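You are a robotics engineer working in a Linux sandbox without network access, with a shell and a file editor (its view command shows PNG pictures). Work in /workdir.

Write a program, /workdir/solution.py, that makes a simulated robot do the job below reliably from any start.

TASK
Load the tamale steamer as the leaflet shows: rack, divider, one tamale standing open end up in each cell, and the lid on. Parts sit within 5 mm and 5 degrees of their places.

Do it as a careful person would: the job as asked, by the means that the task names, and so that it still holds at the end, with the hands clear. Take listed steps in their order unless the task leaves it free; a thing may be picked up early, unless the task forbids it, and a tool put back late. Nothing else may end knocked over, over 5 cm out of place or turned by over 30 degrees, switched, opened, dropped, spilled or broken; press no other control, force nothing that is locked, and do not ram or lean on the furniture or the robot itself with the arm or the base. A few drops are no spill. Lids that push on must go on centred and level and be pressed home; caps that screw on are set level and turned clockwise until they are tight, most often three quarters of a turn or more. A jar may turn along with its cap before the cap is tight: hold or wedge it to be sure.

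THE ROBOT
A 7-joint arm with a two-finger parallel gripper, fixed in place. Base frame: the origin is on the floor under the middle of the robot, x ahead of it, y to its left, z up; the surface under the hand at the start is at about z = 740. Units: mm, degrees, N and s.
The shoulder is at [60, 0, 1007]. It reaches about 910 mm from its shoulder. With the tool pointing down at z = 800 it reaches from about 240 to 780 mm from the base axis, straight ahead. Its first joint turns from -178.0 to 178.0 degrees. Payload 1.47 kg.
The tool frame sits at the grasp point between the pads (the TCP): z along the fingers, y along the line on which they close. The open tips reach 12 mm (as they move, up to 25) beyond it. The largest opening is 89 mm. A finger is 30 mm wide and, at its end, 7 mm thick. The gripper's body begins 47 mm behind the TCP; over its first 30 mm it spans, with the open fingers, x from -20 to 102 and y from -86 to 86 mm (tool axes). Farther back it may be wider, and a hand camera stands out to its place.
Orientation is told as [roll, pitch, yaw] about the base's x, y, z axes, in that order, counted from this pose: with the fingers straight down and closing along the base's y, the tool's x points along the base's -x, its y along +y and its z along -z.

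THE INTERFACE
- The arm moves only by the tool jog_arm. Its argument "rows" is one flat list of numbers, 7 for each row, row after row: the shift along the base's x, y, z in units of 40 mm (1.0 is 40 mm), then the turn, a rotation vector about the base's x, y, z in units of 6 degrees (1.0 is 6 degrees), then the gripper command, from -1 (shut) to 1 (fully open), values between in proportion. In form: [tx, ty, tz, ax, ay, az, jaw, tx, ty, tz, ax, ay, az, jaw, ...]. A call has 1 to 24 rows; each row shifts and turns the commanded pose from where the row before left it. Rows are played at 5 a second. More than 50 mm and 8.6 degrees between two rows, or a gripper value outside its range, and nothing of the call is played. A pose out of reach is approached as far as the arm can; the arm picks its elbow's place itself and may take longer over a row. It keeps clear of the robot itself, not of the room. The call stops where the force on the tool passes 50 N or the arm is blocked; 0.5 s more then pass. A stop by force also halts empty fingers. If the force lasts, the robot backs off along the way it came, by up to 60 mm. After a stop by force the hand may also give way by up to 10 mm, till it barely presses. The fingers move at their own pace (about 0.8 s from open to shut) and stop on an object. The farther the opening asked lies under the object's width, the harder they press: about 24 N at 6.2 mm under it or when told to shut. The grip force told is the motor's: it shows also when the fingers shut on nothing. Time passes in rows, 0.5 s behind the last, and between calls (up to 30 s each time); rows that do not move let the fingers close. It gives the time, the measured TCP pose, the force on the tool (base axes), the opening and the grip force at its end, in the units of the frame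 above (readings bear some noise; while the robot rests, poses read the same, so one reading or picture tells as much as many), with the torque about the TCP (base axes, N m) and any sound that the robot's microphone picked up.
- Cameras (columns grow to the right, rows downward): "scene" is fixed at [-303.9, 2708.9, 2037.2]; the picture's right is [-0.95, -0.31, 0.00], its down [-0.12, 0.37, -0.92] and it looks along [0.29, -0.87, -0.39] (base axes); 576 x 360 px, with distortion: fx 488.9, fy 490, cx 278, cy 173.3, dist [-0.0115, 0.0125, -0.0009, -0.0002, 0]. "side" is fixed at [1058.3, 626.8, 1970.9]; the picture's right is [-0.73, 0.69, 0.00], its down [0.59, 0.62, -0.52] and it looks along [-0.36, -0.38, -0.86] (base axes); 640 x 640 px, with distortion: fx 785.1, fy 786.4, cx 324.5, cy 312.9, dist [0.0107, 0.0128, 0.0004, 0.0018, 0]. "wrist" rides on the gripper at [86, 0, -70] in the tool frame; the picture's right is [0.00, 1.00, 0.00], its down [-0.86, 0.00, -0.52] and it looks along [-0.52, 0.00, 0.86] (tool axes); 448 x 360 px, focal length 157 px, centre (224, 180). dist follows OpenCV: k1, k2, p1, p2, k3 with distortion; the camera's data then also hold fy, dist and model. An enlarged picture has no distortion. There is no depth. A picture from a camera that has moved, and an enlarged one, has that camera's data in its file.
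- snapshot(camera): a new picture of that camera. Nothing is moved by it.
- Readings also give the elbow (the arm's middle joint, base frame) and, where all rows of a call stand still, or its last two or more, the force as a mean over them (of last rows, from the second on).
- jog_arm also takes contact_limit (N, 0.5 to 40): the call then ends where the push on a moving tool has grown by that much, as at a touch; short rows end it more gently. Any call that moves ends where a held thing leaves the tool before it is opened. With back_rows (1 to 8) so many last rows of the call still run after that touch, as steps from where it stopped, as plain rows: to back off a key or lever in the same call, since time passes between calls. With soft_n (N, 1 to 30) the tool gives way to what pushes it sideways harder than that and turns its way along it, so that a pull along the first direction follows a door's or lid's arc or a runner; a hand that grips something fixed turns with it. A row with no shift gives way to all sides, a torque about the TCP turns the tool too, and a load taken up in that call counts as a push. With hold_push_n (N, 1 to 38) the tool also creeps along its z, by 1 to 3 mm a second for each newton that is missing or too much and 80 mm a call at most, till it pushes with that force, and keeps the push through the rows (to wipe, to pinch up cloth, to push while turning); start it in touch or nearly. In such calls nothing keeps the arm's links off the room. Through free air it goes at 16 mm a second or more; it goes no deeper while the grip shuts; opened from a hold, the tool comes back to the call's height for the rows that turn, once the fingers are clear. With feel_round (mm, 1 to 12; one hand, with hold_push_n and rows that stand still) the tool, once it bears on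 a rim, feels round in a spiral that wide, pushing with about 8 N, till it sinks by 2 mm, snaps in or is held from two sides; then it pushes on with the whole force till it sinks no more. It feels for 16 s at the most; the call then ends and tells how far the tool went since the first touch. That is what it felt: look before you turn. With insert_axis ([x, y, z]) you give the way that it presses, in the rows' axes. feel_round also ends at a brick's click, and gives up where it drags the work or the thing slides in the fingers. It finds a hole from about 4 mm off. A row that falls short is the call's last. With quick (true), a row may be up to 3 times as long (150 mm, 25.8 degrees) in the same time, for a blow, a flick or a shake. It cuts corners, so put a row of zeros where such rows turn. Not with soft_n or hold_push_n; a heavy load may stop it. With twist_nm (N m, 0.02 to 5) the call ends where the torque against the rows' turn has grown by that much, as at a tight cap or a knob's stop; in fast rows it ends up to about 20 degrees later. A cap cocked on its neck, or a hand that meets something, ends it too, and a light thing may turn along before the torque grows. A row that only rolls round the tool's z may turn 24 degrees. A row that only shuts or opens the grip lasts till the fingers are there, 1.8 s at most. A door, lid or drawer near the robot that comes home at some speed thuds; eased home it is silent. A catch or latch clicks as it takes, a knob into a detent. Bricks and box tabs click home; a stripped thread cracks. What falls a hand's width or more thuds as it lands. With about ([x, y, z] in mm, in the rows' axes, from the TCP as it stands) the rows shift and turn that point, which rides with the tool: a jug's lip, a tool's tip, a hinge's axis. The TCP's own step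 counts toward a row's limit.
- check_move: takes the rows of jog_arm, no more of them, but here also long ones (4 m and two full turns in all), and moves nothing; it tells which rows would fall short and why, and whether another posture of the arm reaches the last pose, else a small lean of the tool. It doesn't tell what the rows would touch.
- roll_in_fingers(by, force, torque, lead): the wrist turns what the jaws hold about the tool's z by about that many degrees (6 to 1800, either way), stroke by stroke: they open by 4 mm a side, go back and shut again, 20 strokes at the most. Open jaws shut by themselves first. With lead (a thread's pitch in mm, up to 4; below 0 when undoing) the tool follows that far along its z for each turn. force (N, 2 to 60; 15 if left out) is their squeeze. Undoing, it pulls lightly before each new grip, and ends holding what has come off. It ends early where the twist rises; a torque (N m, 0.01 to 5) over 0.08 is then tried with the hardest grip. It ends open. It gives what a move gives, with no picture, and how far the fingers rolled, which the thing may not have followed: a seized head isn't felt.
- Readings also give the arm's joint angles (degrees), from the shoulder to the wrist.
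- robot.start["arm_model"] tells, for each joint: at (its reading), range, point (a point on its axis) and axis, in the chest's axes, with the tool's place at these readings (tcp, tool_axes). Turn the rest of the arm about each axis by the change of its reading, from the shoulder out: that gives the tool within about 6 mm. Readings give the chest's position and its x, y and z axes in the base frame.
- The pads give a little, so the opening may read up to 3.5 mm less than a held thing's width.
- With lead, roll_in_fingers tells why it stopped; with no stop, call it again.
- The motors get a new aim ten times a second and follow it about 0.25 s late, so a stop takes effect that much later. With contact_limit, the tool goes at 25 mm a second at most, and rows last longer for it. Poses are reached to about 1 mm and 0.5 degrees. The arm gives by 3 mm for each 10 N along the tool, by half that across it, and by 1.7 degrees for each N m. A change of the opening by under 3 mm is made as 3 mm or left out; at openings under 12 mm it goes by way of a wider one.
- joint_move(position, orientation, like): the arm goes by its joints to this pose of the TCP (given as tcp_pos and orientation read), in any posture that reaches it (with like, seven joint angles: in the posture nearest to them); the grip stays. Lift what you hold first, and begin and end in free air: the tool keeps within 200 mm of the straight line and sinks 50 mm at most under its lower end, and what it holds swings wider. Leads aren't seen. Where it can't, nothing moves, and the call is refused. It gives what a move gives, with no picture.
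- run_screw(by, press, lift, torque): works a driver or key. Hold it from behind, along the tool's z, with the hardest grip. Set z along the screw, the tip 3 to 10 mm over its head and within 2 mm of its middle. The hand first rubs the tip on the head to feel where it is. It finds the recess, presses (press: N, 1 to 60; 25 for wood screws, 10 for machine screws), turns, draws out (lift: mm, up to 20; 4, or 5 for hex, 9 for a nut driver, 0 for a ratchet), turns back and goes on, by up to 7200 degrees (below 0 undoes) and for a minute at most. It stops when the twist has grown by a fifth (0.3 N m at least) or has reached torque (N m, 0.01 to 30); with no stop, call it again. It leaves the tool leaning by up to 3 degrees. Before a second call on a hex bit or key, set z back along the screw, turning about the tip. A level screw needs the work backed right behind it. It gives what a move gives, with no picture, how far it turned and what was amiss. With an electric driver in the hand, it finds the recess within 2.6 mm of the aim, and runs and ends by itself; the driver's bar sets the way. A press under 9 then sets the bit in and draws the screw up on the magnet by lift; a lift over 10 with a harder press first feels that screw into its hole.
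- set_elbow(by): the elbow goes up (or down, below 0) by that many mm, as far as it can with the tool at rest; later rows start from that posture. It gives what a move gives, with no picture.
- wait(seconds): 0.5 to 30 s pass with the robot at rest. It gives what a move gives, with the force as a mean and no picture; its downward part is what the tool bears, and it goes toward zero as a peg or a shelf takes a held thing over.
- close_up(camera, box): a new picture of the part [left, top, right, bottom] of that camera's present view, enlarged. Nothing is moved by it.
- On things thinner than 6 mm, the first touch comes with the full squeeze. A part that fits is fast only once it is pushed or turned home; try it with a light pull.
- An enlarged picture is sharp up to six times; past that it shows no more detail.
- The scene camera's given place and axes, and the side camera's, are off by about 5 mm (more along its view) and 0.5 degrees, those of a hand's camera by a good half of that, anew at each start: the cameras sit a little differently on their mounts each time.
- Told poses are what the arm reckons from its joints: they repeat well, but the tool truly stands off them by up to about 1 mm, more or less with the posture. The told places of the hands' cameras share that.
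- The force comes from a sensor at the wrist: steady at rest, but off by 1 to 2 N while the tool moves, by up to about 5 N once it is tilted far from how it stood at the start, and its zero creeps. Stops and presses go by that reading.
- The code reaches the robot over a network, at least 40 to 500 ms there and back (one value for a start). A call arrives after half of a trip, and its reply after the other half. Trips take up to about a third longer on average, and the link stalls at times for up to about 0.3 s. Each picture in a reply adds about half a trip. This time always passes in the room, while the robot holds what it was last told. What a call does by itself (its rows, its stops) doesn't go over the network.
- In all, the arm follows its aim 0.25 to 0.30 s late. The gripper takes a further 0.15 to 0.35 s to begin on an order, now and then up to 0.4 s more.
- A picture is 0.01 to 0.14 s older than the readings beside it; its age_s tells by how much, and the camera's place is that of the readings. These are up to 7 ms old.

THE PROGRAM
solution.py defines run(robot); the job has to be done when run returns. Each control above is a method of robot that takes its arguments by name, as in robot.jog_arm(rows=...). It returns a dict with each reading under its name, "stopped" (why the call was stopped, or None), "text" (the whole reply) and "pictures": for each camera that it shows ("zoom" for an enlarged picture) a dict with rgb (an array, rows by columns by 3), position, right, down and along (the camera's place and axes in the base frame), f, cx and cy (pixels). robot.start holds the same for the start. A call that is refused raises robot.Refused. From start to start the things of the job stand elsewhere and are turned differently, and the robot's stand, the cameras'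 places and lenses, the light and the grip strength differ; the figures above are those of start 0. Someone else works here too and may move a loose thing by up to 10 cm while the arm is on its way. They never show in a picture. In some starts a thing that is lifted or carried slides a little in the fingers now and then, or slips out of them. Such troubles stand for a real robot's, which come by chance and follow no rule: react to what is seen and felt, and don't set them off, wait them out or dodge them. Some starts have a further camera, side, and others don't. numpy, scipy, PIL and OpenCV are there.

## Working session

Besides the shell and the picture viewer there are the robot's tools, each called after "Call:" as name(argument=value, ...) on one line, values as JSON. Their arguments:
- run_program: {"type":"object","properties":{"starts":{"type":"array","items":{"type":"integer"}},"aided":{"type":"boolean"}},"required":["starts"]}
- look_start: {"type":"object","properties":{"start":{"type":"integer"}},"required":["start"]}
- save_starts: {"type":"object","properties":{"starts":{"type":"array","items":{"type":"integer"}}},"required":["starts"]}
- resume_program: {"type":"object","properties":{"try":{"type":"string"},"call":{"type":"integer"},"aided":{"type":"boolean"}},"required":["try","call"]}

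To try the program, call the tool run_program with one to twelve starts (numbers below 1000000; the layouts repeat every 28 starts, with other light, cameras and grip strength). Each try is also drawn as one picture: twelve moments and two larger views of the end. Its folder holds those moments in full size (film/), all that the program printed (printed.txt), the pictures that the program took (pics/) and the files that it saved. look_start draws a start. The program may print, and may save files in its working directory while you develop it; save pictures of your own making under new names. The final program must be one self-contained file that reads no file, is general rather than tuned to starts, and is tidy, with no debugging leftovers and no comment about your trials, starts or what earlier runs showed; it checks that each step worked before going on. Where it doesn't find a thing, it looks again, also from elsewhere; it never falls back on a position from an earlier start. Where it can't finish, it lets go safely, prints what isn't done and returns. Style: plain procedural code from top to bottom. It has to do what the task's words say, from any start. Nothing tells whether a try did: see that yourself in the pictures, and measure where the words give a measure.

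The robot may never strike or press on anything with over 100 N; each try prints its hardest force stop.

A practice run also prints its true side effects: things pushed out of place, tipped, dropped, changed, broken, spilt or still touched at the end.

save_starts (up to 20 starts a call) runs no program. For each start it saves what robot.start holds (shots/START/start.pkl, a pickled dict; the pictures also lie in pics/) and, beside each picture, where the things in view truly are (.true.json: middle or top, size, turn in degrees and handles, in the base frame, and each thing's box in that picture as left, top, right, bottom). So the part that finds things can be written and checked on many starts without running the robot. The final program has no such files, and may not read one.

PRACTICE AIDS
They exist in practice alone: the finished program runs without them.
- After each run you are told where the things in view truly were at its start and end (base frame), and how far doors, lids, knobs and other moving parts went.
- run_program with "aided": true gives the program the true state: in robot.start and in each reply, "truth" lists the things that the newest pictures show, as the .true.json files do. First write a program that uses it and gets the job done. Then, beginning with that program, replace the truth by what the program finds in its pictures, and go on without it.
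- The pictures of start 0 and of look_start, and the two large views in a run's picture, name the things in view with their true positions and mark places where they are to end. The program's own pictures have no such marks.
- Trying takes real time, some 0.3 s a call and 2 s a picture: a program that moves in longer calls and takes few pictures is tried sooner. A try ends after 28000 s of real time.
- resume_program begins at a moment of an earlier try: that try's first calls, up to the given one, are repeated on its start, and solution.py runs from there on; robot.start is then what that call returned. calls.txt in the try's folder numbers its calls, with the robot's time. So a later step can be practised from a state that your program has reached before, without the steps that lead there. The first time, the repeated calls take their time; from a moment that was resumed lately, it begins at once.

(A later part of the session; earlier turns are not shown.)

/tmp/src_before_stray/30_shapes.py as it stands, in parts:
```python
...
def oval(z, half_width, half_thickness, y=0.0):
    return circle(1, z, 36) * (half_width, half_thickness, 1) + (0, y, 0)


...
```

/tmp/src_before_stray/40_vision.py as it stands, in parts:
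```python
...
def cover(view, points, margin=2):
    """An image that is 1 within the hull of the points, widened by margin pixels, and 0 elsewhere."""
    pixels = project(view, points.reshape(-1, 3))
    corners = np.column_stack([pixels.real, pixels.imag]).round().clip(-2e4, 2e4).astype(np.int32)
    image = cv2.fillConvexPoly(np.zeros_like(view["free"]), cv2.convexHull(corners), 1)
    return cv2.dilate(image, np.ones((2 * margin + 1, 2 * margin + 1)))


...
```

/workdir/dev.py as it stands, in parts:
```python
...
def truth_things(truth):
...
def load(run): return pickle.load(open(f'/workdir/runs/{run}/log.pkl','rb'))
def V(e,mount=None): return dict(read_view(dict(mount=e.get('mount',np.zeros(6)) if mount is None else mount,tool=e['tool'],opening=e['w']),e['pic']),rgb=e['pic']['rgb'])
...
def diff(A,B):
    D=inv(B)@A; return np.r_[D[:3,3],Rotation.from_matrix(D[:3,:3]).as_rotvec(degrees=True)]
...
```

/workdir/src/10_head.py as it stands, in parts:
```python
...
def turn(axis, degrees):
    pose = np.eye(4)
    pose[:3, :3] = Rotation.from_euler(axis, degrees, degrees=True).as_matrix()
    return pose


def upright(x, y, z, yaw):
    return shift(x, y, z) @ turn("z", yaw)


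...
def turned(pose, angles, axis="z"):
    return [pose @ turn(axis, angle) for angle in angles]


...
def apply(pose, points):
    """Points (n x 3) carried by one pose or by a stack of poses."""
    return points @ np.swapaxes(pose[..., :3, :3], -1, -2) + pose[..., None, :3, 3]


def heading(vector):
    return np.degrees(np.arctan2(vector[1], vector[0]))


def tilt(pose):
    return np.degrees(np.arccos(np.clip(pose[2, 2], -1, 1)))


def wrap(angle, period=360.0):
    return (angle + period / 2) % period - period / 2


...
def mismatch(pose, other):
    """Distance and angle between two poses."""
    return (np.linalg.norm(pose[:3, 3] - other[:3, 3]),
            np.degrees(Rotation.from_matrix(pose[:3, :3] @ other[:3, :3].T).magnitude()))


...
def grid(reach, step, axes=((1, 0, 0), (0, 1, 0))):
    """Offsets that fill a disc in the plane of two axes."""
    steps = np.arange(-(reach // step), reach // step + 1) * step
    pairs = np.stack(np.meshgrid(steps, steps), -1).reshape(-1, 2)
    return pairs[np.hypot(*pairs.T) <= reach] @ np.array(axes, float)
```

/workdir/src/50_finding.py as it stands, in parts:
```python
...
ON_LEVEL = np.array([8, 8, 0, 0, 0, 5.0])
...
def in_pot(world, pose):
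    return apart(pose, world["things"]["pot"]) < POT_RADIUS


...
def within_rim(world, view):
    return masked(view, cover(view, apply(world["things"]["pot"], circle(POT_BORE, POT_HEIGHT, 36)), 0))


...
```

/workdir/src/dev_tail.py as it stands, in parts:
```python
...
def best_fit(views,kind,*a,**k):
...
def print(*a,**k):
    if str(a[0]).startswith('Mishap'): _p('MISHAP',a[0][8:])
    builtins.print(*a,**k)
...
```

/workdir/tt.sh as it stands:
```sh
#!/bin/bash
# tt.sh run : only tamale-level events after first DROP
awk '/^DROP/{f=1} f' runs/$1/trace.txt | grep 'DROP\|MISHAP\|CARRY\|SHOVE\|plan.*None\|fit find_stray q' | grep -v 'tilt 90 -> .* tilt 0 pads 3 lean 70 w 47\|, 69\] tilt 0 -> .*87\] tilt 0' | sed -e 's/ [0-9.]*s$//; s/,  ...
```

Call:
run_program(starts=[84,85,86,87,89,90], aided=true)

```text
start 84: the program ran to its end; ended at 2916 s after 1719 calls; force stops 0; side effects: steamer tamale is still touched; picture: runs/029_start84/film.png
truly, at the start (base frame, mm): steamer pot middle [524.0, 69.0, 819.0], turned -2.0 degrees; steamer rack middle [436.0, -146.0, 814.0], turned -96.0 degrees; steamer divider middle [703.0, -171.0, 796.0], turned -70.0 degrees; husk tamale middle [414.0, 470.0, 768.0], turned -85.0 degrees; husk tamale middle [420.0, 392.0, 768.0], turned -85.0 degrees; husk tamale middle [427.0, 314.0, 768.0], turned -85.0 degrees; husk tamale middle [434.0, 237.0, 768.0], turned -85.0 degrees; husk tamale middle [564.0, 444.0, 768.0], turned -85.0 degrees; husk tamale middle [571.0, 366.0, 768.0], turned -85.0 degrees; husk tamale middle [578.0, 288.0, 768.0], turned -85.0 degrees; steamer lid middle [480.0, -446.0, 766.0], turned 140.0 degrees
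truly, at the end (base frame, mm): steamer pot middle [519.0, 66.0, 819.0], turned -1.0 degrees; steamer rack middle [520.0, 64.0, 818.0], turned -1.0 degrees; steamer divider middle [517.0, 66.0, 826.0], turned -55.0 degrees; husk tamale middle [461.0, 41.0, 827.0], turned -156.0 degrees; husk tamale middle [535.0, 406.0, 809.0], turned -77.0 degrees; husk tamale middle [419.0, 358.0, 809.0], turned -136.0 degrees; husk tamale middle [584.0, 64.0, 827.0], turned -1.0 degrees; husk tamale middle [558.0, 204.0, 974.0], turned 49.0 degrees; husk tamale middle [471.0, 243.0, 809.0], turned 66.0 degrees; husk tamale middle [581.0, 297.0, 768.0], turned -87.0 degrees; steamer lid middle [480.0, -446.0, 766.0], turned 140.0 degrees; tamale board middle [498.0, 362.0, 746.0], turned -84.0 degrees; steamer leaflet middle [863.0, 269.0, 873.0], turned -96.0 degrees
DROP tamale 106
Mishap: dropped.
DROP tamale 61
Mishap: dropped.
Mishap: the tamale slipped out of the fingers.
Mishap: the tamale slipped out of the fingers.
Mishap: the tamale slipped out of the fingers.
DROP tamale 36
Mishap: dropped.
Mishap: the tamale is not in the fingers as it should be.
Mishap: the tamale slipped out of the fingers.
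Mishap: the tamale slipped out of the fingers.
Mishap: the fingers touched something on their way to the tamale.
'dev stop'

start 85: the program ran to its end; ended at 4287 s after 2282 calls; force stops 0; side effects: steamer tamale is still touched; picture: runs/029_start85/film.png
truly, at the start (base frame, mm): steamer pot middle [580.0, 2.0, 819.0], turned -3.0 degrees; steamer rack middle [527.0, -213.0, 814.0], turned -91.0 degrees; steamer divider middle [758.0, -236.0, 796.0], turned -84.0 degrees; husk tamale middle [520.0, 416.0, 768.0], turned -94.0 degrees; husk tamale middle [514.0, 338.0, 768.0], turned -94.0 degrees; husk tamale middle [508.0, 261.0, 768.0], turned -94.0 degrees; husk tamale middle [502.0, 183.0, 768.0], turned -94.0 degrees; husk tamale middle [664.0, 366.0, 768.0], turned -94.0 degrees; husk tamale middle [659.0, 289.0, 768.0], turned -94.0 degrees; husk tamale middle [653.0, 211.0, 768.0], turned -94.0 degrees; steamer lid middle [509.0, -453.0, 766.0], turned -11.0 degrees
truly, at the end (base frame, mm): steamer pot middle [584.0, -9.0, 819.0], turned 1.0 degrees; steamer rack middle [584.0, -9.0, 818.0], turned 1.0 degrees; steamer divider middle [582.0, -7.0, 826.0], turned -49.0 degrees; husk tamale middle [624.0, 40.0, 827.0], turned 53.0 degrees; husk tamale middle [579.0, 216.0, 809.0], turned -164.0 degrees; husk tamale middle [649.0, -10.0, 827.0], turned 0.0 degrees; husk tamale middle [621.0, 116.0, 759.0], turned 86.0 degrees; husk tamale middle [495.0, 313.0, 768.0], turned -96.0 degrees; husk tamale middle [585.0, 137.0, 975.0], turned 103.0 degrees; husk tamale middle [527.0, 19.0, 827.0], turned 156.0 degrees; steamer lid middle [509.0, -453.0, 766.0], turned -11.0 degrees; tamale board middle [586.0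, 294.0, 746.0], turned -94.0 degrees; steamer leaflet middle [894.0, 262.0, 873.0], turned -94.0 degrees
Mishap: the tamale slipped out of the fingers.
DROP tamale 115
Mishap: dropped.
Mishap: the tamale is not in the fingers as it should be.
Mishap: the tamale is not where it should be.
DROP tamale 77
Mishap: dropped.
Mishap: the tamale slipped out of the fingers.
Mishap: the tamale slipped out of the fingers.
Mishap: the tamale slipped out of the fingers.
DROP tamale 31
Mishap: dropped.
Mishap: the tamale slipped out of the fingers.
Mishap: the fingers touched something on their way to the tamale.
Mishap: the fingers touched something on their way to the tamale.
Mishap: the tamale doesn't go down into its place.
Mishap: the tamale doesn't go down into its place.
Mishap: the tamale slipped out of the fingers.
Mishap: the tamale slipped out of the fingers.
Mishap: the tamale doesn't go down into its place.
'dev stop'

start 86: the program ran to its end; ended at 1444 s after 884 calls; force stops 0; side effects: steamer tamale is still touched; picture: runs/029_start86/film.png
truly, at the start (base frame, mm): steamer pot middle [425.0, 7.0, 819.0], turned -1.0 degrees; steamer rack middle [365.0, -202.0, 814.0], turned -180.0 degrees; steamer divider middle [725.0, -187.0, 796.0], turned 77.0 degrees; husk tamale middle [357.0, 447.0, 768.0], turned -83.0 degrees; husk tamale middle [367.0, 370.0, 768.0], turned -83.0 degrees; husk tamale middle [377.0, 292.0, 768.0], turned -83.0 degrees; husk tamale middle [386.0, 215.0, 768.0], turned -83.0 degrees; husk tamale middle [509.0, 427.0, 768.0], turned -83.0 degrees; husk tamale middle [519.0, 349.0, 768.0], turned -83.0 degrees; husk tamale middle [528.0, 272.0, 768.0], turned -83.0 degrees; steamer lid middle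 [414.0, -483.0, 766.0], turned -42.0 degrees
truly, at the end (base frame, mm): steamer pot middle [425.0, 7.0, 819.0], turned -1.0 degrees; steamer rack middle [425.0, 7.0, 818.0], turned 179.0 degrees; steamer divider middle [425.0, 3.0, 826.0], turned 102.0 degrees; husk tamale middle [629.0, -48.0, 756.0], turned -14.0 degrees; husk tamale middle [527.0, 108.0, 975.0], turned -105.0 degrees; husk tamale middle [467.0, 55.0, 827.0], turned 51.0 degrees; husk tamale middle [488.0, 5.0, 827.0], turned -1.0 degrees; husk tamale middle [366.0, -18.0, 827.0], turned -156.0 degrees; husk tamale middle [368.0, 37.0, 827.0], turned 154.0 degrees; husk tamale middle [413.0, 71.0, 827.0], turned 102.0 degrees; steamer lid middle [414.0, -483.0, 766.0], turned -42.0 degrees; tamale board middle [446.0, 340.0, 746.0], turned -83.0 degrees; steamer leaflet middle [782.0, 338.0, 873.0], turned -94.0 degrees
DROP tamale 134
Mishap: dropped.
DROP tamale 86
Mishap: dropped.
Mishap: the fingers touched something on their way to the tamale.
Mishap: the fingers touched something on their way to the tamale.
Mishap: the tamale slipped out of the fingers.
Mishap: the tamale can't be taken as it lies.
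DROP tamale 80
Mishap: dropped.
'dev stop'

start 87: the program ran to its end; ended at 1714 s after 1065 calls; force stops 0; side effects: steamer tamale is still touched; picture: runs/029_start87/film.png
truly, at the start (base frame, mm): steamer pot middle [612.0, 110.0, 819.0], turned -4.0 degrees; steamer rack middle [496.0, -119.0, 814.0], turned -169.0 degrees; steamer divider middle [754.0, -118.0, 796.0], turned 91.0 degrees; husk tamale middle [490.0, 543.0, 768.0], turned -89.0 degrees; husk tamale middle [492.0, 465.0, 768.0], turned -89.0 degrees; husk tamale middle [493.0, 387.0, 768.0], turned -89.0 degrees; husk tamale middle [495.0, 309.0, 768.0], turned -89.0 degrees; husk tamale middle [639.0, 506.0, 768.0], turned -89.0 degrees; husk tamale middle [641.0, 428.0, 768.0], turned -89.0 degrees; husk tamale middle [642.0, 350.0, 768.0], turned -89.0 degrees; steamer lid middle [581.0, -371.0, 766.0], turned -17.0 degrees
truly, at the end (base frame, mm): steamer pot middle [612.0, 110.0, 819.0], turned -4.0 degrees; steamer divider middle [615.0, 105.0, 826.0], turned 101.0 degrees; husk tamale middle [558.0, 143.0, 827.0], turned 151.0 degrees; husk tamale middle [574.0, 251.0, 974.0], turned -53.0 degrees; husk tamale middle [595.0, 47.0, 827.0], turned -108.0 degrees; husk tamale middle [554.0, 86.0, 827.0], turned -156.0 degrees; steamer lid middle [581.0, -371.0, 766.0], turned -17.0 degrees; tamale board middle [568.0, 427.0, 746.0], turned -89.0 degrees; steamer leaflet middle [910.0, 358.0, 873.0], turned -88.0 degrees
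DROP tamale 129
Mishap: dropped.
DROP tamale 62
Mishap: dropped.
Mishap: the arm was stopped on its way.
Mishap: the tamale slipped out of the fingers.
DROP tamale 70
Mishap: dropped.
'dev stop'

start 89: the program ran to its end; ended at 4148 s after 2219 calls; force stops 0; side effects: none; picture: runs/029_start89/film.png
truly, at the start (base frame, mm): steamer pot middle [492.0, 63.0, 819.0], turned -5.0 degrees; steamer rack middle [362.0, -199.0, 814.0], turned -88.0 degrees; steamer divider middle [673.0, -176.0, 796.0], turned -73.0 degrees; husk tamale middle [363.0, 482.0, 768.0], turned -84.0 degrees; husk tamale middle [371.0, 404.0, 768.0], turned -84.0 degrees; husk tamale middle [380.0, 327.0, 768.0], turned -84.0 degrees; husk tamale middle [388.0, 249.0, 768.0], turned -84.0 degrees; husk tamale middle [514.0, 459.0, 768.0], turned -84.0 degrees; husk tamale middle [523.0, 381.0, 768.0], turned -84.0 degrees; husk tamale middle [531.0, 304.0, 768.0], turned -84.0 degrees; steamer lid middle [607.0, -454.0, 766.0], turned 11.0 degrees
truly, at the end (base frame, mm): steamer pot middle [491.0, 59.0, 819.0], turned -4.0 degrees; steamer rack middle [492.0, 57.0, 818.0], turned -4.0 degrees; steamer divider middle [489.0, 60.0, 826.0], turned -56.0 degrees; husk tamale middle [269.0, 133.0, 756.0], turned -102.0 degrees; husk tamale middle [519.0, 277.0, 809.0], turned -134.0 degrees; husk tamale middle [424.0, 248.0, 809.0], turned 44.0 degrees; husk tamale middle [555.0, 53.0, 827.0], turned -4.0 degrees; husk tamale middle [480.0, 91.0, 858.0], turned 72.0 degrees; husk tamale middle [431.0, 36.0, 827.0], turned -160.0 degrees; husk tamale middle [429.0, 82.0, 828.0], turned 156.0 degrees; steamer lid middle [607.0, -454.0, 766.0], turned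 11.0 degrees; tamale board middle [450.0, 373.0, 746.0], turned -84.0 degrees; steamer leaflet middle [786.0, 399.0, 873.0], turned -89.0 degrees
Mishap: the divider is not where it should be.
DROP tamale 123
Mishap: dropped.
DROP tamale 90
Mishap: dropped.
Mishap: the tamale slipped out of the fingers.
Mishap: the tamale slipped out of the fingers.
Mishap: the tamale slipped out of the fingers.
Mishap: the tamale slipped out of the fingers.
DROP tamale 53
Mishap: dropped.
Mishap: the tamale can't be gripped gently.
Mishap: a tamale is stuck in the pot.
Mishap: the tamale slipped out of the fingers.
Mishap: a tamale is stuck in the pot.
Mishap: the tamale slipped out of the fingers.
Mishap: a tamale is stuck in the pot.
Mishap: a tamale is stuck in the pot.
Mishap: a tamale is stuck in the pot.
Mishap: a tamale is stuck in the pot.
Mishap: a tamale is stuck in the pot.
Mishap: a tamale is stuck in the pot.
Mishap: a tamale is stuck in the pot.
Mishap: a tamale is stuck in the pot.
Stopped, as it went wrong too often. Not done: tamales, lid.

start 90: the program ran to its end; ended at 1475 s after 842 calls; force stops 0; side effects: steamer tamale is still touched; picture: runs/029_start90/film.png
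truly, at the start (base frame, mm): steamer pot middle [493.0, 49.0, 819.0], turned -5.0 degrees; steamer rack middle [398.0, -212.0, 814.0], turned 15.0 degrees; steamer divider middle [643.0, -170.0, 796.0], turned -175.0 degrees; husk tamale middle [424.0, 465.0, 768.0], turned -91.0 degrees; husk tamale middle [423.0, 387.0, 768.0], turned -91.0 degrees; husk tamale middle [421.0, 309.0, 768.0], turned -91.0 degrees; husk tamale middle [420.0, 231.0, 768.0], turned -91.0 degrees; husk tamale middle [571.0, 424.0, 768.0], turned -91.0 degrees; husk tamale middle [570.0, 346.0, 768.0], turned -91.0 degrees; husk tamale middle [569.0, 268.0, 768.0], turned -91.0 degrees; steamer lid middle [491.0, -481.0, 766.0], turned 4.0 degrees; tamale board middle [497.0, 347.0, 746.0], turned -91.0 degrees
truly, at the end (base frame, mm): steamer pot middle [491.0, 48.0, 819.0], turned -5.0 degrees; steamer rack middle [491.0, 48.0, 818.0], turned -5.0 degrees; steamer divider middle [495.0, 49.0, 826.0], turned -159.0 degrees; husk tamale middle [437.0, 83.0, 827.0], turned 149.0 degrees; husk tamale middle [483.0, 112.0, 827.0], turned 97.0 degrees; husk tamale middle [536.0, 93.0, 827.0], turned 46.0 degrees; husk tamale middle [555.0, 41.0, 827.0], turned -5.0 degrees; husk tamale middle [565.0, 172.0, 974.0], turned -57.0 degrees; husk tamale middle [470.0, -13.0, 827.0], turned -109.0 degrees; husk tamale middle [431.0, 27.0, 827.0], turned -160.0 degrees; steamer lid middle [491.0, -481.0, 766.0], turned 4.0 degrees; tamale board middle [497.0, 347.0, 746.0], turned -91.0 degrees; steamer leaflet middle [845.0, 229.0, 873.0], turned -91.0 degrees
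DROP tamale 122
Mishap: dropped.
DROP tamale 87
Mishap: dropped.
Mishap: the tamale slipped out of the fingers.
DROP tamale 32
Mishap: dropped.
Mishap: the tamale slipped out of the fingers.
Mishap: the tamale doesn't go down into its place.
'dev stop'
```

```bash
cd /workdir; for s in 84 86 87 90; do echo == $s; ./tt.sh 029_start$s 110; done
```

```text
== 84
DROP 106
MISHAP dropped.
    plan 8 None
DROP 61
MISHAP dropped.
    stray q 0.50 husk 0.55 [-26,69,86] d 1.3 tilt 0/0
CARRY 22 [-26,69,87] tilt 0 -> [-55,168,69] tilt 0 pads 49 lean 50 w 44
MISHAP the slipped out of the fingers.
CARRY 29 [43,49,87] tilt 0 -> [41,49,87] tilt 0 pads 31 lean 0 w 33
    plan 23 None
CARRY 26 [69,170,28] tilt 90 -> [-117,304,35] tilt 90 pads 48 lean 70 w 46
MISHAP the slipped out of the fingers.
    stray q 0.53 husk 0.95 [-32,-16,110] d 2.6 tilt 88/91
CARRY 36 [-32,-16,110] tilt 88 -> [-119,324,35] tilt 90 pads 34 lean 90 w 39
MISHAP the slipped out of the fingers.
    plan 37 None
    plan 41 None
    plan 40 None
CARRY 39 [47,299,29] tilt 90 -> [-77,410,69] tilt 0 pads 3 lean 80 w 47
    plan 37 None
    plan 41 None
    plan 40 None
CARRY 38 [40,377,29] tilt 90 -> [-117,406,69] tilt 0 pads 3 lean 85 w 47
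    plan 37 None
    plan 41 None
    plan 40 None
SHOVE [664. 239. 798.] [-55.   7.   0.]
    stray q 0.59 husk 0.56 [-59,-36,86] d 1.2 tilt 1/0
CARRY 50 [-59,-35,87] tilt 0 -> [-134,163,69] tilt 0 pads 34 lean 10 w 37
    stray q 0.64 husk 0.81 [-133,161,70] d 1.8 tilt 0/0
CARRY 51 [16,176,29] tilt 90 -> [-86,288,30] tilt 90 pads -46 lean 90 w 47
CARRY 62 [-12,63,87] tilt 0 -> [-12,63,87] tilt 0 pads 31 lean 0 w 33
CARRY 60 [64,-3,87] tilt 0 -> [64,-2,87] tilt 0 pads 31 lean 0 w 33
CARRY 60 [63,-2,87] tilt 0 -> [64,-2,87] tilt 0 pads 31 lean 0 w 33
DROP 36
MISHAP dropped.
    stray q 0.49 husk 0.83 [29,22,148] d 1.8 tilt 26/23
    stray q 0.49 husk 0.56 [64,-2,87] d 1.9 tilt 0/0
    stray q 0.18 husk 0.00 [-119,21,78] d 63.4 tilt 44/0
    stray q 0.37 husk 0.34 [54,54,115] d 29.3 tilt 178/10
    stray q 0.35 husk 0.28 [-59,7,211] d 110.3 tilt 152/23
CARRY 69 [29,22,148] tilt 26 -> [42,49,87] tilt 0 pads 31 lean 0 w 33
MISHAP the is not in the fingers as it should be.
    stray q 0.62 husk 0.80 [40,49,202] d 1.3 tilt 0/0
    stray q 0.34 husk 0.32 [-56,13,210] d 102.8 tilt 151/0
    stray q 0.40 husk 0.63 [45,46,90] d 4.8 tilt 177/0
CARRY 76 [40,49,202] tilt 0 -> [-16,-62,87] tilt 0 pads 31 lean 0 w 33
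CARRY 73 [-10,63,87] tilt 0 -> [-12,63,87] tilt 0 pads 31 lean 0 w 33
CARRY 77 [45,46,90] tilt 177 -> [-84,288,38] tilt 90 pads -46 lean 160 w 33
MISHAP the slipped out of the fingers.
    stray q 0.54 husk 0.61 [55,44,85] d 2.5 tilt 2/0
CARRY 83 [-16,-62,87] tilt 0 -> [-16,-62,87] tilt 0 pads 31 lean 0 w 33
CARRY 83 [-18,-63,87] tilt 0 -> [-16,-62,87] tilt 0 pads 31 lean 0 w 33
CARRY 80 [-12,63,87] tilt 0 -> [-12,63,87] tilt 0 pads 31 lean 0 w 33
    plan 84 None
CARRY 80 [-12,62,87] tilt 0 -> [-54,171,69] tilt 0 pads 31 lean 0 w 33
    stray q 0.45 husk 0.55 [46,45,85] d 9.2 tilt 12/0
    stray q 0.59 husk 0.78 [-54,172,69] d 0.6 tilt 0/0
CARRY 90 [46,45,85] tilt 12 -> [-137,202,69] tilt 0 pads 46 lean 10 w 46
MISHAP the slipped out of the fingers.
    stray q 0.56 husk 0.59 [51,43,89] d 2.4 tilt 2/0
    stray q 0.65 husk 0.79 [-49,176,70] d 0.7 tilt 0/0
    plan 97 None
CARRY 94 [-57,31,87] tilt 0 -> [-129,166,69] tilt 0 pads 31 lean 0 w 33
    stray q 0.58 husk 0.59 [50,43,83] d 4.1 tilt 1/0
    stray q 0.59 husk 0.77 [-50,177,70] d 1.5 tilt 0/0
    stray q 0.67 husk 0.81 [-130,167,70] d 1.0 tilt 1/0
CARRY 102 [-17,-62,87] tilt 0 -> [-16,-62,87] tilt 0 pads 31 lean 0 w 33
CARRY 102 [-17,-63,87] tilt 0 -> [-16,-62,87] tilt 0 pads 31 lean 0 w 33
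CARRY 103 [51,44,87] tilt 0 -> [-61,294,69] tilt 0 pads 46 lean 0 w 44
MISHAP the fingers touched something on their way to the tamale.
    stray q 0.58 husk 0.59 [50,43,86] d 0.7 tilt 1/0
    stray q 0.63 husk 0.79 [-49,176,69] d 0.4 tilt 0/0
    stray q 0.25 husk 0.00 [-112,8,78] d 62.6 tilt 13/0
    stray q 0.66 husk 0.82 [-130,167,70] d 1.0 tilt 1/0
    plan 110 None
    plan 107 None
CARRY 109 [-16,-63,87] tilt 0 -> [-101,290,69] tilt 0 pads 31 lean 0 w 33
    stray q 0.60 husk 0.80 [-101,292,70] d 0.9 tilt 0/0
    stray q 0.60 husk 0.58 [50,44,86] d 1.2 tilt 1/0
    stray q 0.58 husk 0.76 [-50,177,70] d 1.3 tilt 1/0
    stray q 0.63 husk 0.80 [-130,167,69] d 1.0 tilt 0/0
CARRY 117 [51,44,87] tilt 0 -> [15,341,69] tilt 0 pads 46 lean 0 w 44
    stray q 0.62 husk 0.81 [-101,291,69] d 0.7 tilt 0/0
    stray q 0.59 husk 0.78 [16,340,68] d 1.3 tilt 1/0
    stray q 0.60 husk 0.79 [-50,177,70] d 1.6 tilt 1/0
    stray q 0.65 husk 0.82 [-129,166,70] d 1.7 tilt 1/0
== 86
DROP 134
MISHAP dropped.
    stray q 0.74 husk 0.68 [94,94,57] d 1.3 tilt 0/0
CARRY 14 [94,94,57] tilt 0 -> [41,49,87] tilt 0 pads 31 lean 0 w 33
DROP 86
MISHAP dropped.
    stray q 0.51 husk 0.71 [48,-54,90] d 3.8 tilt 0/180
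    plan 21 None
CARRY 19 [64,-1,87] tilt 0 -> [-2,211,69] tilt 0 pads 31 lean 0 w 33
MISHAP the fingers touched something on their way to the tamale.
    stray q 0.54 husk 0.72 [46,-55,90] d 3.6 tilt 1/180
CARRY 28 [46,-55,87] tilt 0 -> [-2,212,69] tilt 0 pads 38 lean 30 w 46
MISHAP the fingers touched something on their way to the tamale.
    stray q 0.55 husk 0.76 [41,-51,87] d 7.9 tilt 7/180
CARRY 35 [41,-51,87] tilt 7 -> [-42,206,69] tilt 0 pads 34 lean 20 w 42
MISHAP the slipped out of the fingers.
    stray q 0.66 husk 0.96 [-50,207,69] d 1.6 tilt 180/180
CARRY 42 [-50,209,68] tilt 179 -> [-71,365,38] tilt 90 pads 3 lean 120 w 33
    plan 43 None
MISHAP the can't be taken as it lies.
CARRY 55 [65,-1,87] tilt 0 -> [64,-2,87] tilt 0 pads 31 lean 0 w 33
CARRY 55 [64,-2,87] tilt 0 -> [64,-2,87] tilt 0 pads 31 lean 0 w 33
    plan 50 None
    plan 54 None
    plan 50 None
    plan 54 None
    plan 50 None
    plan 54 None
CARRY 52 [86,420,28] tilt 90 -> [88,464,69] tilt 0 pads 3 lean 75 w 47
    plan 50 None
    plan 54 None
SHOVE [279. 389. 798.] [ 84. -11.   0.]
DROP 80
MISHAP dropped.
== 87
DROP 129
MISHAP dropped.
    stray q 0.65 husk 0.68 [-34,125,58] d 1.8 tilt 1/0
CARRY 13 [65,-4,87] tilt 0 -> [64,-4,87] tilt 0 pads 31 lean 0 w 33
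CARRY 13 [63,-5,87] tilt 0 -> [64,-4,87] tilt 0 pads 31 lean 0 w 33
CARRY 13 [63,-4,87] tilt 0 -> [64,-4,87] tilt 0 pads 31 lean 0 w 33
CARRY 14 [-34,124,57] tilt 0 -> [-82,197,69] tilt 0 pads 3 lean 50 w 47
CARRY 8 [-121,354,29] tilt 90 -> [-125,316,69] tilt 0 pads 3 lean 75 w 47
DROP 62
MISHAP dropped.
    stray q 0.55 husk 0.50 [-19,64,86] d 1.7 tilt 21/21
CARRY 21 [-19,64,86] tilt 21 -> [-82,197,69] tilt 0 pads 48 lean 60 w 34
MISHAP the arm was stopped on its way.
MISHAP the slipped out of the fingers.
    stray q 0.73 husk 0.79 [-145,84,58] d 1.1 tilt 1/0
CARRY 26 [65,-3,87] tilt 0 -> [64,-3,87] tilt 0 pads 31 lean 0 w 33
CARRY 28 [-144,84,57] tilt 0 -> [-162,196,69] tilt 0 pads 3 lean 60 w 47
CARRY 25 [-121,434,29] tilt 90 -> [-132,197,30] tilt 90 pads 3 lean 90 w 47
CARRY 33 [65,-5,87] tilt 0 -> [64,-4,87] tilt 0 pads 31 lean 0 w 33
CARRY 33 [64,-4,87] tilt 0 -> [64,-4,87] tilt 0 pads 31 lean 0 w 33
CARRY 31 [31,240,28] tilt 90 -> [-123,275,69] tilt 0 pads 3 lean 85 w 47
CARRY 31 [-60,-25,87] tilt 0 -> [-59,-24,87] tilt 0 pads 31 lean 0 w 33
CARRY 30 [29,318,29] tilt 90 -> [-131,195,30] tilt 90 pads 3 lean 100 w 47
DROP 70
MISHAP dropped.
    stray q 0.58 husk 0.87 [-20,69,202] d 0.9 tilt 0/0
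CARRY 49 [-20,69,202] tilt 0 -> [-18,-61,87] tilt 0 pads 31 lean 0 w 33
CARRY 49 [-18,-62,87] tilt 0 -> [-18,-61,87] tilt 0 pads 31 lean 0 w 33
CARRY 46 [-11,65,87] tilt 0 -> [-10,63,87] tilt 0 pads 31 lean 0 w 33
CARRY 46 [-9,62,87] tilt 0 -> [-10,63,87] tilt 0 pads 31 lean 0 w 33
CARRY 44 [63,-2,87] tilt 0 -> [64,-4,87] tilt 0 pads 31 lean 0 w 33
CARRY 44 [64,-4,87] tilt 0 -> [64,-4,87] tilt 0 pads 31 lean 0 w 33
CARRY 43 [26,397,29] tilt 90 -> [-133,196,30] tilt 90 pads 3 lean 110 w 47
CARRY 55 [-61,-23,87] tilt 0 -> [-59,-25,87] tilt 0 pads 31 lean 0 w 33
CARRY 56 [-17,-61,87] tilt 0 -> [-17,-62,87] tilt 0 pads 31 lean 0 w 33
CARRY 56 [-19,-62,87] tilt 0 -> [-17,-62,87] tilt 0 pads 31 lean 0 w 33
CARRY 53 [-8,65,87] tilt 0 -> [-11,63,87] tilt 0 pads 31 lean 0 w 33
CARRY 51 [65,-2,87] tilt 0 -> [64,-3,87] tilt 0 pads 31 lean 0 w 33
CARRY 51 [65,-5,87] tilt 0 -> [64,-3,87] tilt 0 pads 31 lean 0 w 33
== 90
DROP 122
MISHAP dropped.
    stray q 0.64 husk 0.72 [62,107,55] d 2.4 tilt 0/0
CARRY 14 [62,107,57] tilt 0 -> [44,46,87] tilt 0 pads 31 lean 10 w 33
DROP 87
MISHAP dropped.
    stray q 0.52 husk 0.57 [-15,71,85] d 3.9 tilt 1/0
CARRY 21 [-15,71,87] tilt 0 -> [-37,179,69] tilt 0 pads 49 lean 50 w 44
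MISHAP the slipped out of the fingers.
    stray q 0.60 husk 0.58 [-8,58,83] d 4.2 tilt 1/0
CARRY 28 [-8,58,87] tilt 0 -> [-36,180,69] tilt 0 pads 46 lean 30 w 33
    stray q 0.60 husk 0.84 [-36,179,68] d 1.9 tilt 0/0
CARRY 30 [79,297,28] tilt 90 -> [-75,300,69] tilt 0 pads 3 lean 75 w 47
DROP 32
MISHAP dropped.
    stray q 0.57 husk 0.86 [34,45,150] d 2.5 tilt 17/16
    stray q 0.24 husk 0.00 [-113,1,73] d 58.2 tilt 1/0
    stray q 0.34 husk 0.53 [50,40,89] d 3.5 tilt 15/10
CARRY 41 [34,45,150] tilt 17 -> [-21,-61,87] tilt 0 pads 31 lean 0 w 33
CARRY 41 [-21,-60,87] tilt 0 -> [-21,-61,87] tilt 0 pads 31 lean 0 w 33
CARRY 42 [50,40,89] tilt 15 -> [44,178,69] tilt 0 pads 46 lean 10 w 47
MISHAP the slipped out of the fingers.
CARRY 45 [42,46,87] tilt 0 -> [44,46,87] tilt 0 pads 31 lean 0 w 33
CARRY 44 [64,-6,87] tilt 0 -> [64,-6,87] tilt 0 pads 31 lean 0 w 33
MISHAP the doesn't go down into its place.
CARRY 51 [67,-10,87] tilt 0 -> [64,-6,87] tilt 0 pads 31 lean 0 w 33
CARRY 50 [82,377,28] tilt 90 -> [-71,421,69] tilt 0 pads 3 lean 85 w 47
```

```bash
cd /workdir; awk '/^DROP/{f++} f==1' runs/029_start87/trace.txt | grep 'CARRY\|fit look_into_pot tamale q 0.[4-9]\|fit inspect\|look_into_pot pot' | head -18 | cut -c1-120; for s in 84 85 86 87 89 90; do grep 'fit look_into_pot tamale q 0.[4-9]' runs/029_start$s/trace.txt; done | python3 -c "
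import sys,re,numpy as np
R=[]
for l in sys.stdin:
    m=re.search(r'q ([\d.]+) .* err \[(.*)\] yaw (\S+) tilt \S+/(\d+)',l)
    if m and m[4]=='0': R.append([float(m[1]),*eval(m[2]),float(m[3])])
R=np.array(R); R=R[np.abs(R[:,4])<15]; print(len(R),R.mean(0).round(2),R.std(0).round(2),np.percentile(np.abs(R[:,4]),[50,90,99]),np.percentile(R[:,0],[5,50]))"
for s in 84 85 86 87 89 90; do grep 'fit inspect tamale.*827.0\]' runs/029_start$s/trace.txt; done | python3 -c "
import sys,re,numpy as np
R=[]
for l in sys.stdin:
    m=re.search(r'q ([\d.]+) .* err \[(.*)\] yaw (\S+) tilt \S+/(\d+)',l)
    if m and m[4]=='0': R.append([float(m[1]),*eval(m[2]),float(m[3])])
R=np.array(R); R=R[np.abs(R[:,4])<15]; print(len(R),R.mean(0).round(2),R.std(0).round(2),np.percentile(np.abs(R[:,4]),[50,90,99]),np.percentile(R[:,0],[5,50]))"
```

```text
    fit look_into_pot pot q 0.74 [612.3, 110.2, 740.0] err [0.3, 0.2, 0.0] yaw 0.3 tilt 0.0/0 0.1s
    fit look_into_pot tamale q 0.54 [677.6, 106.5, 827.0] err [0.6, 1.5, 0.0] yaw 5.8 tilt 0.0/0 0.2s
CARRY tamale 13 [65, -4, 87] tilt 0 -> [64, -4, 87] tilt 0 pads 31 lean 0 w 33
    fit inspect_grip tamale q 0.33 [675.9, 106.0, 975.6] err [-1.1, 1.0, 0.6] yaw 5.3 tilt 0.2/0 0.0s
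    fit inspect_grip tamale q 0.39 [672.9, 106.4, 974.8] err [-4.1, 1.4, -0.2] yaw 5.3 tilt 3.2/0 0.2s
    fit inspect_pot pot q 0.61 [611.6, 109.6, 740.0] err [-0.4, -0.4, 0.0] yaw 0.3 tilt 0.0/0 0.0s
    fit inspect_pot pot q 0.61 [611.6, 109.7, 740.0] err [-0.4, -0.3, 0.0] yaw 0.3 tilt 0.0/0 0.0s
    fit inspect tamale q 0.42 [675.6, 105.3, 827.0] err [-1.4, 0.3, 0.0] yaw 0.0 tilt 0.0/0 0.1s
CARRY tamale 13 [63, -5, 87] tilt 0 -> [64, -4, 87] tilt 0 pads 31 lean 0 w 33
    fit inspect_grip tamale q 0.39 [676.4, 105.8, 976.0] err [-1.6, 0.8, 0.0] yaw -0.1 tilt 0.7/1 0.0s
    fit inspect_grip tamale q 0.45 [676.8, 105.6, 976.9] err [-1.2, 0.6, 0.9] yaw -0.1 tilt 1.0/1 0.1s
    fit inspect_pot pot q 0.62 [611.8, 109.5, 740.0] err [-0.2, -0.5, 0.0] yaw 0.3 tilt 0.0/0 0.0s
    fit inspect_pot pot q 0.62 [611.9, 109.6, 740.0] err [-0.1, -0.4, 0.0] yaw 0.2 tilt 0.0/0 0.0s
    fit inspect tamale q 0.41 [675.6, 105.8, 827.0] err [-1.4, -0.2, 0.0] yaw 2.7 tilt 0.0/0 0.1s
CARRY tamale 13 [63, -4, 87] tilt 0 -> [64, -4, 87] tilt 0 pads 31 lean 0 w 33
    fit inspect_grip tamale q 0.44 [675.9, 106.3, 975.8] err [-1.1, 1.3, 0.8] yaw 3.1 tilt 0.6/0 0.0s
    fit inspect_grip tamale q 0.44 [676.1, 106.3, 976.1] err [-0.9, 1.3, 1.1] yaw 3.1 tilt 0.9/0 0.2s
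    fit inspect_pot pot q 0.62 [611.8, 109.5, 740.0] err [-0.2, -0.5, 0.0] yaw 0.2 tilt 0.0/0 0.0s
239 [0.55 0.44 0.65 0.   0.97] [0.04 0.88 1.02 0.   2.23] [1.3 4.4 5.9] [0.47 0.55]
86 [ 0.47 -0.04  0.25  0.    0.16] [0.05 0.91 0.92 0.   1.05] [0.6   2.05  2.615] [0.4  0.46]
```

```bash
cd /workdir; export OMP_NUM_THREADS=1 OPENBLAS_NUM_THREADS=1; cat runs/019*/trace.txt runs/020*/trace.txt runs/023*/trace.txt | grep '^TRUE tamale' | python3 -c "
import sys,numpy as np
R=np.array([eval(l[l.index('['):]) for l in sys.stdin]); print(len(R),np.percentile(R[:,0],[50,90,100]),np.percentile(np.abs(R[:,1]),[50,90,100]),R[:,1].mean())"
cat > /tmp/y.py <<'EOF'
exec(open('dev.py').read())
rng=np.random.default_rng(0); D={'pot':[],'insp':[],'grip':[],'board':[]}
for run in ['029_start87','029_start90','029_start84','029_start86','023_start32','023_start35']:
    L=load(run)
    for i,e in enumerate(L):
        if not e['truth'] or 'pot' not in e['things']: continue
        W={'things':e['things']}; T=[v for k,v in truth_things(e['truth']).items() if 'tamale' in k and tilt(v)<.5]
        if 'look_into_pot' in e['tag'] and L[i-1]['tag']==e['tag'] and rng.random()<.25:
            vs=[within_rim(W,V(x)) for x in L[i-1:i+1]]
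            D['pot']+=[(vs,t) for t in T if in_pot(W,t) and t[2,3]<830]
        for f in e['fits'][-1:]:
            if f[1]=='tamale' and T and tilt(f[2])<5 and f[0] in('inspect','inspect_grip') and rng.random()<.4:
                t=min(T,key=lambda t:mismatch(t,f[2])[0])
                if mismatch(t,f[2])[0]<5:
                    if f[0]=='inspect_grip': D['grip'].append(([V(e)],t))
                    elif in_pot(W,t): D['insp'].append(([within_rim(W,V(e))],t))
                    elif 'move' in e['tag']: D['board'].append(([V(e)],t))
def A(vs,g): return best_fit(vs,'tamale',turned(g,[a+b for a in(0,180) for b in(-10,0,10)]),grid(10,1.5),ON_LEVEL,blur=1.)
def B(vs,g): return best_fit(vs,'tamale',turned(g,[a+b for a in(0,180) for b in range(-10,11,2)]),grid(6,1),ON_LEVEL,blur=1.,keep=3)
def C(vs,g):
    p,q=A(vs,g); return best_fit(vs,'tamale',turned(p,range(-6,7,2)),grid(2,1),ON_LEVEL*[1,1,1,1,1,3],blur=0.,keep=3)
def E(vs,g): return best_fit(vs,'tamale',turned(g,[a+b for a in(0,180) for b in(-10,0,10)]),grid(10,1.5),ON_LEVEL*[1,1,1,1,1,4],blur=1.)
for k,S in D.items():
    G=[t@turn('z',rng.uniform(-5,5)) for vs,t in S]
    for f in (A,B,C,E):
        R=[]
        for (vs,t),g in zip(S,G):
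            p,q=f(vs,g); d=diff(p,t); R.append([d[0],d[1],wrap(heading(p[:,0])-heading(t[:,0]),180),q])
        R=np.array(R); print(k,len(R),f.__name__,R.mean(0),R.std(0),np.abs(R[:,2]).max().round(1))
EOF
python3 /tmp/y.py
```

```text
133 [1.4  2.68 4.4 ] [0.6 1.3 2.7] 0.05263157894736841
pot 45 A [0.44 0.64 1.34 0.56] [0.86 0.79 2.93 0.06] 15.2
pot 45 B [0.43 0.65 1.2  0.57] [0.8  0.79 2.81 0.06] 16.8
pot 45 C [0.45 0.63 1.27 0.56] [0.88 0.78 3.97 0.06] 24.6
pot 45 E [0.46 0.67 1.12 0.56] [0.86 0.81 3.01 0.06] 15.6
insp 28 A [-0.4   0.65 -0.05  0.47] [1.02 0.84 1.39 0.06] 3.2
insp 28 B [-0.36  0.66  0.25  0.48] [0.92 0.78 0.97 0.06] 2.1
insp 28 C [-0.36  0.67  0.49  0.48] [0.91 0.82 1.01 0.06] 2.4
insp 28 E [-0.35  0.65  0.34  0.47] [0.96 0.84 1.2  0.06] 2.7
grip 23 A [-0.21  0.4   0.27  0.46] [1.77 1.08 1.16 0.05] 2.9
grip 23 B [-0.16  0.39  0.44  0.47] [1.87 1.08 0.88 0.05] 2.5
grip 23 C [-0.12  0.39  0.35  0.47] [1.99 1.07 0.93 0.05] 2.9
grip 23 E [-0.24  0.41  0.93  0.46] [1.75 1.03 2.18 0.05] 9.7
board 21 A [ 0.33  0.59 -0.43  0.52] [0.92 0.71 1.15 0.03] 2.9
board 21 B [ 0.3   0.55 -0.11  0.53] [0.92 0.68 0.88 0.03] 2.3
board 21 C [ 0.3   0.56 -0.02  0.53] [0.91 0.67 0.81 0.03] 2.1
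board 21 E [0.31 0.58 0.05 0.52] [0.93 0.73 0.93 0.03] 2.4
```

```bash
cd /workdir; export OMP_NUM_THREADS=1 OPENBLAS_NUM_THREADS=1; cat > /tmp/y.py <<'EOF'
exec(open('dev.py').read())
def contrast(views,pose):
    s=np.hstack([v['yellow'][(cover(v,apply(pose,oval(50,15,9)),0)*v['free'])>0] for v in views])
    return np.ptp(np.percentile(s,(4,60))) if len(s)>10 else np.nan
dn=[]
for run in sorted(r.split('/')[-1] for r in glob.glob('runs/019*')+glob.glob('runs/020*')+glob.glob('runs/028*')+glob.glob('runs/029*')):
    L=load(run); up=[]
    I=[i for i,e in enumerate(L) if 'look_into_pot' in e['tag'] and L[i-1]['tag']==e['tag'] and 'divider' in e['packed']]
    for i in I[::max(1,len(I)//6)]+I[-1:]:
        e=L[i]; W={'things':e['things']}; vs=[V(x) for x in L[i-1:i+1]]
        for t in e['truth']:
            if t['name'].endswith('tamale') and np.hypot(*(np.array(t['centre'][:2])-e['things']['pot'][:2,3]))<90 and t['centre'][2]<832:
                p=upright(*t['centre'],t['yaw'])
                if t['tilt']<2: up.append(contrast(vs,p))
                elif t['tilt']>175: dn.append(contrast(vs,p))
    if up: print(run,len(up),np.percentile(up,(0,10,50)))
print(np.array(dn))
EOF
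python3 /tmp/y.py; for s in 85 89; do echo == $s; ./tt.sh 029_start$s 100 | grep -v 'plan.*None\|87\] tilt 0 -> .*87\] tilt 0\|tilt [01]/0' | head -48; done
```

```text
019_start28 15 [0.53 0.53 0.56]
019_start34 21 [0.51 0.53 0.58]
019_start35 25 [0.51 0.52 0.54]
019_start40 14 [0.5  0.5  0.52]
020_start29 14 [0.53 0.53 0.57]
020_start30 28 [0.52 0.53 0.53]
020_start31 15 [0.52 0.52 0.56]
020_start32 57 [0.52 0.52 0.56]
020_start36 14 [0.55 0.55 0.57]
020_start37 14 [0.54 0.54 0.56]
020_start38 24 [0.52 0.52 0.56]
020_start39 15 [0.51 0.51 0.54]
028_start84 26 [0.18 0.19 0.42]
028_start85 42 [0.49 0.5  0.51]
028_start86 40 [0.07 0.54 0.56]
028_start87 34 [0.55 0.56 0.56]
028_start89 12 [0.55 0.55 0.56]
028_start90 23 [0.54 0.54 0.55]
029_start84 33 [0.5  0.51 0.55]
029_start85 25 [0.48 0.49 0.5 ]
029_start86 28 [0.53 0.54 0.56]
029_start87 30 [0.38 0.51 0.55]
029_start89 15 [0.51 0.53 0.55]
029_start90 31 [0.48 0.48 0.53]
[0.03 0.03 0.03 0.03 0.03 0.02 0.02 0.02 0.02 0.03 0.03 0.03]
== 85
DROP 115
MISHAP dropped.
    stray q 0.53 husk 0.62 [-1,115,94] d 2.4 tilt 1/1
    stray q 0.45 husk 0.67 [41,112,19] d 2.2 tilt 91/90
MISHAP the is not in the fingers as it should be.
    stray q 0.37 husk 0.72 [38,115,26] d 6.2 tilt 102/90
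    stray q 0.19 husk 0.54 [7,133,74] d 30.1 tilt 150/1
CARRY 23 [-61,414,28] tilt 90 -> [-66,418,69] tilt 0 pads 3 lean 75 w 47
MISHAP the is not where it should be.
    stray q 0.45 husk 0.58 [-3,116,91] d 5.9 tilt 1/2
    stray q 0.55 husk 0.67 [-2,116,94] d 2.5 tilt 2/2
CARRY 33 [-4,122,94] tilt 2 -> [-125,182,69] tilt 0 pads 3 lean 60 w 46
DROP 77
MISHAP dropped.
    stray q 0.55 husk 0.89 [5,60,138] d 1.6 tilt 36/35
    stray q 0.55 husk 0.81 [39,113,22] d 3.5 tilt 94/90
CARRY 39 [5,60,138] tilt 36 -> [-86,300,35] tilt 90 pads 46 lean 90 w 44
MISHAP the slipped out of the fingers.
    stray q 0.56 husk 0.81 [39,113,21] d 2.9 tilt 93/90
CARRY 41 [-91,207,30] tilt 90 -> [-87,300,35] tilt 90 pads 34 lean 90 w 46
    stray q 0.55 husk 0.81 [39,113,22] d 3.6 tilt 94/90
CARRY 51 [77,287,28] tilt 90 -> [-73,338,69] tilt 0 pads 3 lean 85 w 47
CARRY 50 [82,365,29] tilt 90 -> [-88,279,30] tilt 90 pads 3 lean 90 w 47
    stray q 0.55 husk 0.79 [39,113,22] d 3.4 tilt 94/90
MISHAP the slipped out of the fingers.
    stray q 0.56 husk 0.84 [39,113,22] d 3.1 tilt 94/90
MISHAP the slipped out of the fingers.
    stray q 0.55 husk 0.80 [39,113,22] d 3.5 tilt 94/90
DROP 31
MISHAP dropped.
    stray q 0.45 husk 0.93 [-30,30,144] d 1.9 tilt 38/39
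    stray q 0.29 husk 0.44 [-24,64,116] d 30.1 tilt 150/24
    stray q 0.55 husk 0.79 [39,112,22] d 3.2 tilt 94/90
    stray q 0.23 husk 0.01 [-114,13,79] d 49.9 tilt 11/12
    stray q 0.28 husk 0.73 [-68,25,95] d 8.8 tilt 177/12
CARRY 84 [-30,30,144] tilt 38 -> [-88,279,38] tilt 90 pads 20 lean 80 w 33
    stray q 0.45 husk 0.54 [-20,66,89] d 2.4 tilt 22/24
    stray q 0.53 husk 0.57 [-65,22,86] d 2.3 tilt 12/12
    stray q 0.40 husk 0.79 [38,114,23] d 4.6 tilt 87/90
CARRY 91 [-20,66,89] tilt 22 -> [-85,180,69] tilt 0 pads 46 lean 40 w 46
MISHAP the slipped out of the fingers.
    stray q 0.46 husk 0.50 [-20,69,90] d 2.0 tilt 21/22
    stray q 0.48 husk 0.94 [37,120,22] d 3.2 tilt 97/90
CARRY 99 [-20,69,90] tilt 21 -> [-86,183,69] tilt 0 pads 51 lean 0 w 37
MISHAP the fingers touched something on their way to the tamale.
    stray q 0.45 husk 0.51 [-19,69,89] d 1.5 tilt 21/22
    stray q 0.56 husk 0.85 [38,117,21] d 2.5 tilt 94/90
CARRY 104 [-58,-29,87] tilt 0 -> [-126,186,69] tilt 0 pads 31 lean 0 w 33
== 89
DROP 123
MISHAP dropped.
DROP 90
MISHAP dropped.
    stray q 0.48 husk 0.57 [-15,66,84] d 2.5 tilt 26/26
CARRY 26 [-15,66,84] tilt 26 -> [-67,187,69] tilt 0 pads 46 lean 20 w 47
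MISHAP the slipped out of the fingers.
    stray q 0.51 husk 0.54 [-17,66,85] d 2.3 tilt 22/21
CARRY 33 [-17,66,85] tilt 22 -> [-68,191,69] tilt 0 pads 48 lean 60 w 37
MISHAP the slipped out of the fingers.
CARRY 41 [61,113,57] tilt 0 -> [-9,63,87] tilt 0 pads 31 lean 0 w 33
MISHAP the slipped out of the fingers.
CARRY 42 [24,401,28] tilt 90 -> [-93,430,69] tilt 0 pads 3 lean 80 w 47
MISHAP the slipped out of the fingers.
CARRY 49 [13,397,28] tilt 90 -> [-93,430,69] tilt 0 pads 3 lean 80 w 47
DROP 53
MISHAP dropped.
    stray q 0.45 husk 0.82 [-59,27,87] d 2.0 tilt 3/5
    stray q 0.49 husk 0.96 [-10,36,119] d 0.6 tilt 91/90
    stray q 0.42 husk 0.73 [0,66,87] d 2.4 tilt 10/8
    stray q 0.48 husk 0.73 [48,42,87] d 4.5 tilt 12/7
CARRY 62 [48,42,87] tilt 12 -> [12,199,69] tilt 0 pads 46 lean 10 w 34
    stray q 0.56 husk 0.94 [-10,35,120] d 0.5 tilt 92/92
    stray q 0.44 husk 0.71 [1,65,88] d 2.2 tilt 10/8
CARRY 69 [1,65,88] tilt 10 -> [-67,191,69] tilt 0 pads 46 lean 20 w 35
    stray q 0.61 husk 0.97 [-13,30,118] d 1.3 tilt 92/90
    stray q 0.35 husk 0.67 [-71,9,142] d 56.2 tilt 14/13
CARRY 76 [-71,9,142] tilt 14 -> [-19,-61,87] tilt 0 pads 31 lean 0 w 33
MISHAP the can't be gripped gently.
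    stray q 0.60 husk 0.96 [-13,30,118] d 1.0 tilt 92/90
    stray q 0.39 husk 0.79 [-63,25,88] d 3.6 tilt 16/13
MISHAP a is stuck in the pot.
    stray q 0.60 husk 0.97 [-12,30,118] d 1.1 tilt 92/90
    stray q 0.45 husk 0.78 [-62,21,86] d 2.3 tilt 12/13
MISHAP the slipped out of the fingers.
    stray q 0.60 husk 0.96 [-12,31,119] d 1.1 tilt 92/90
    stray q 0.46 husk 0.78 [-62,21,87] d 1.2 tilt 13/13
MISHAP a is stuck in the pot.
    stray q 0.51 husk 0.94 [-12,31,115] d 3.1 tilt 94/90
    stray q 0.44 husk 0.79 [-62,22,87] d 1.3 tilt 13/13
MISHAP the slipped out of the fingers.
    stray q 0.58 husk 0.97 [-13,30,118] d 1.4 tilt 92/90
    stray q 0.40 husk 0.80 [-63,26,86] d 4.6 tilt 16/13
MISHAP a is stuck in the pot.
    stray q 0.61 husk 0.97 [-13,30,119] d 1.3 tilt 92/90
    stray q 0.45 husk 0.79 [-62,22,87] d 1.1 tilt 13/13
MISHAP a is stuck in the pot.
    stray q 0.60 husk 0.96 [-13,31,118] d 1.1 tilt 92/90
```

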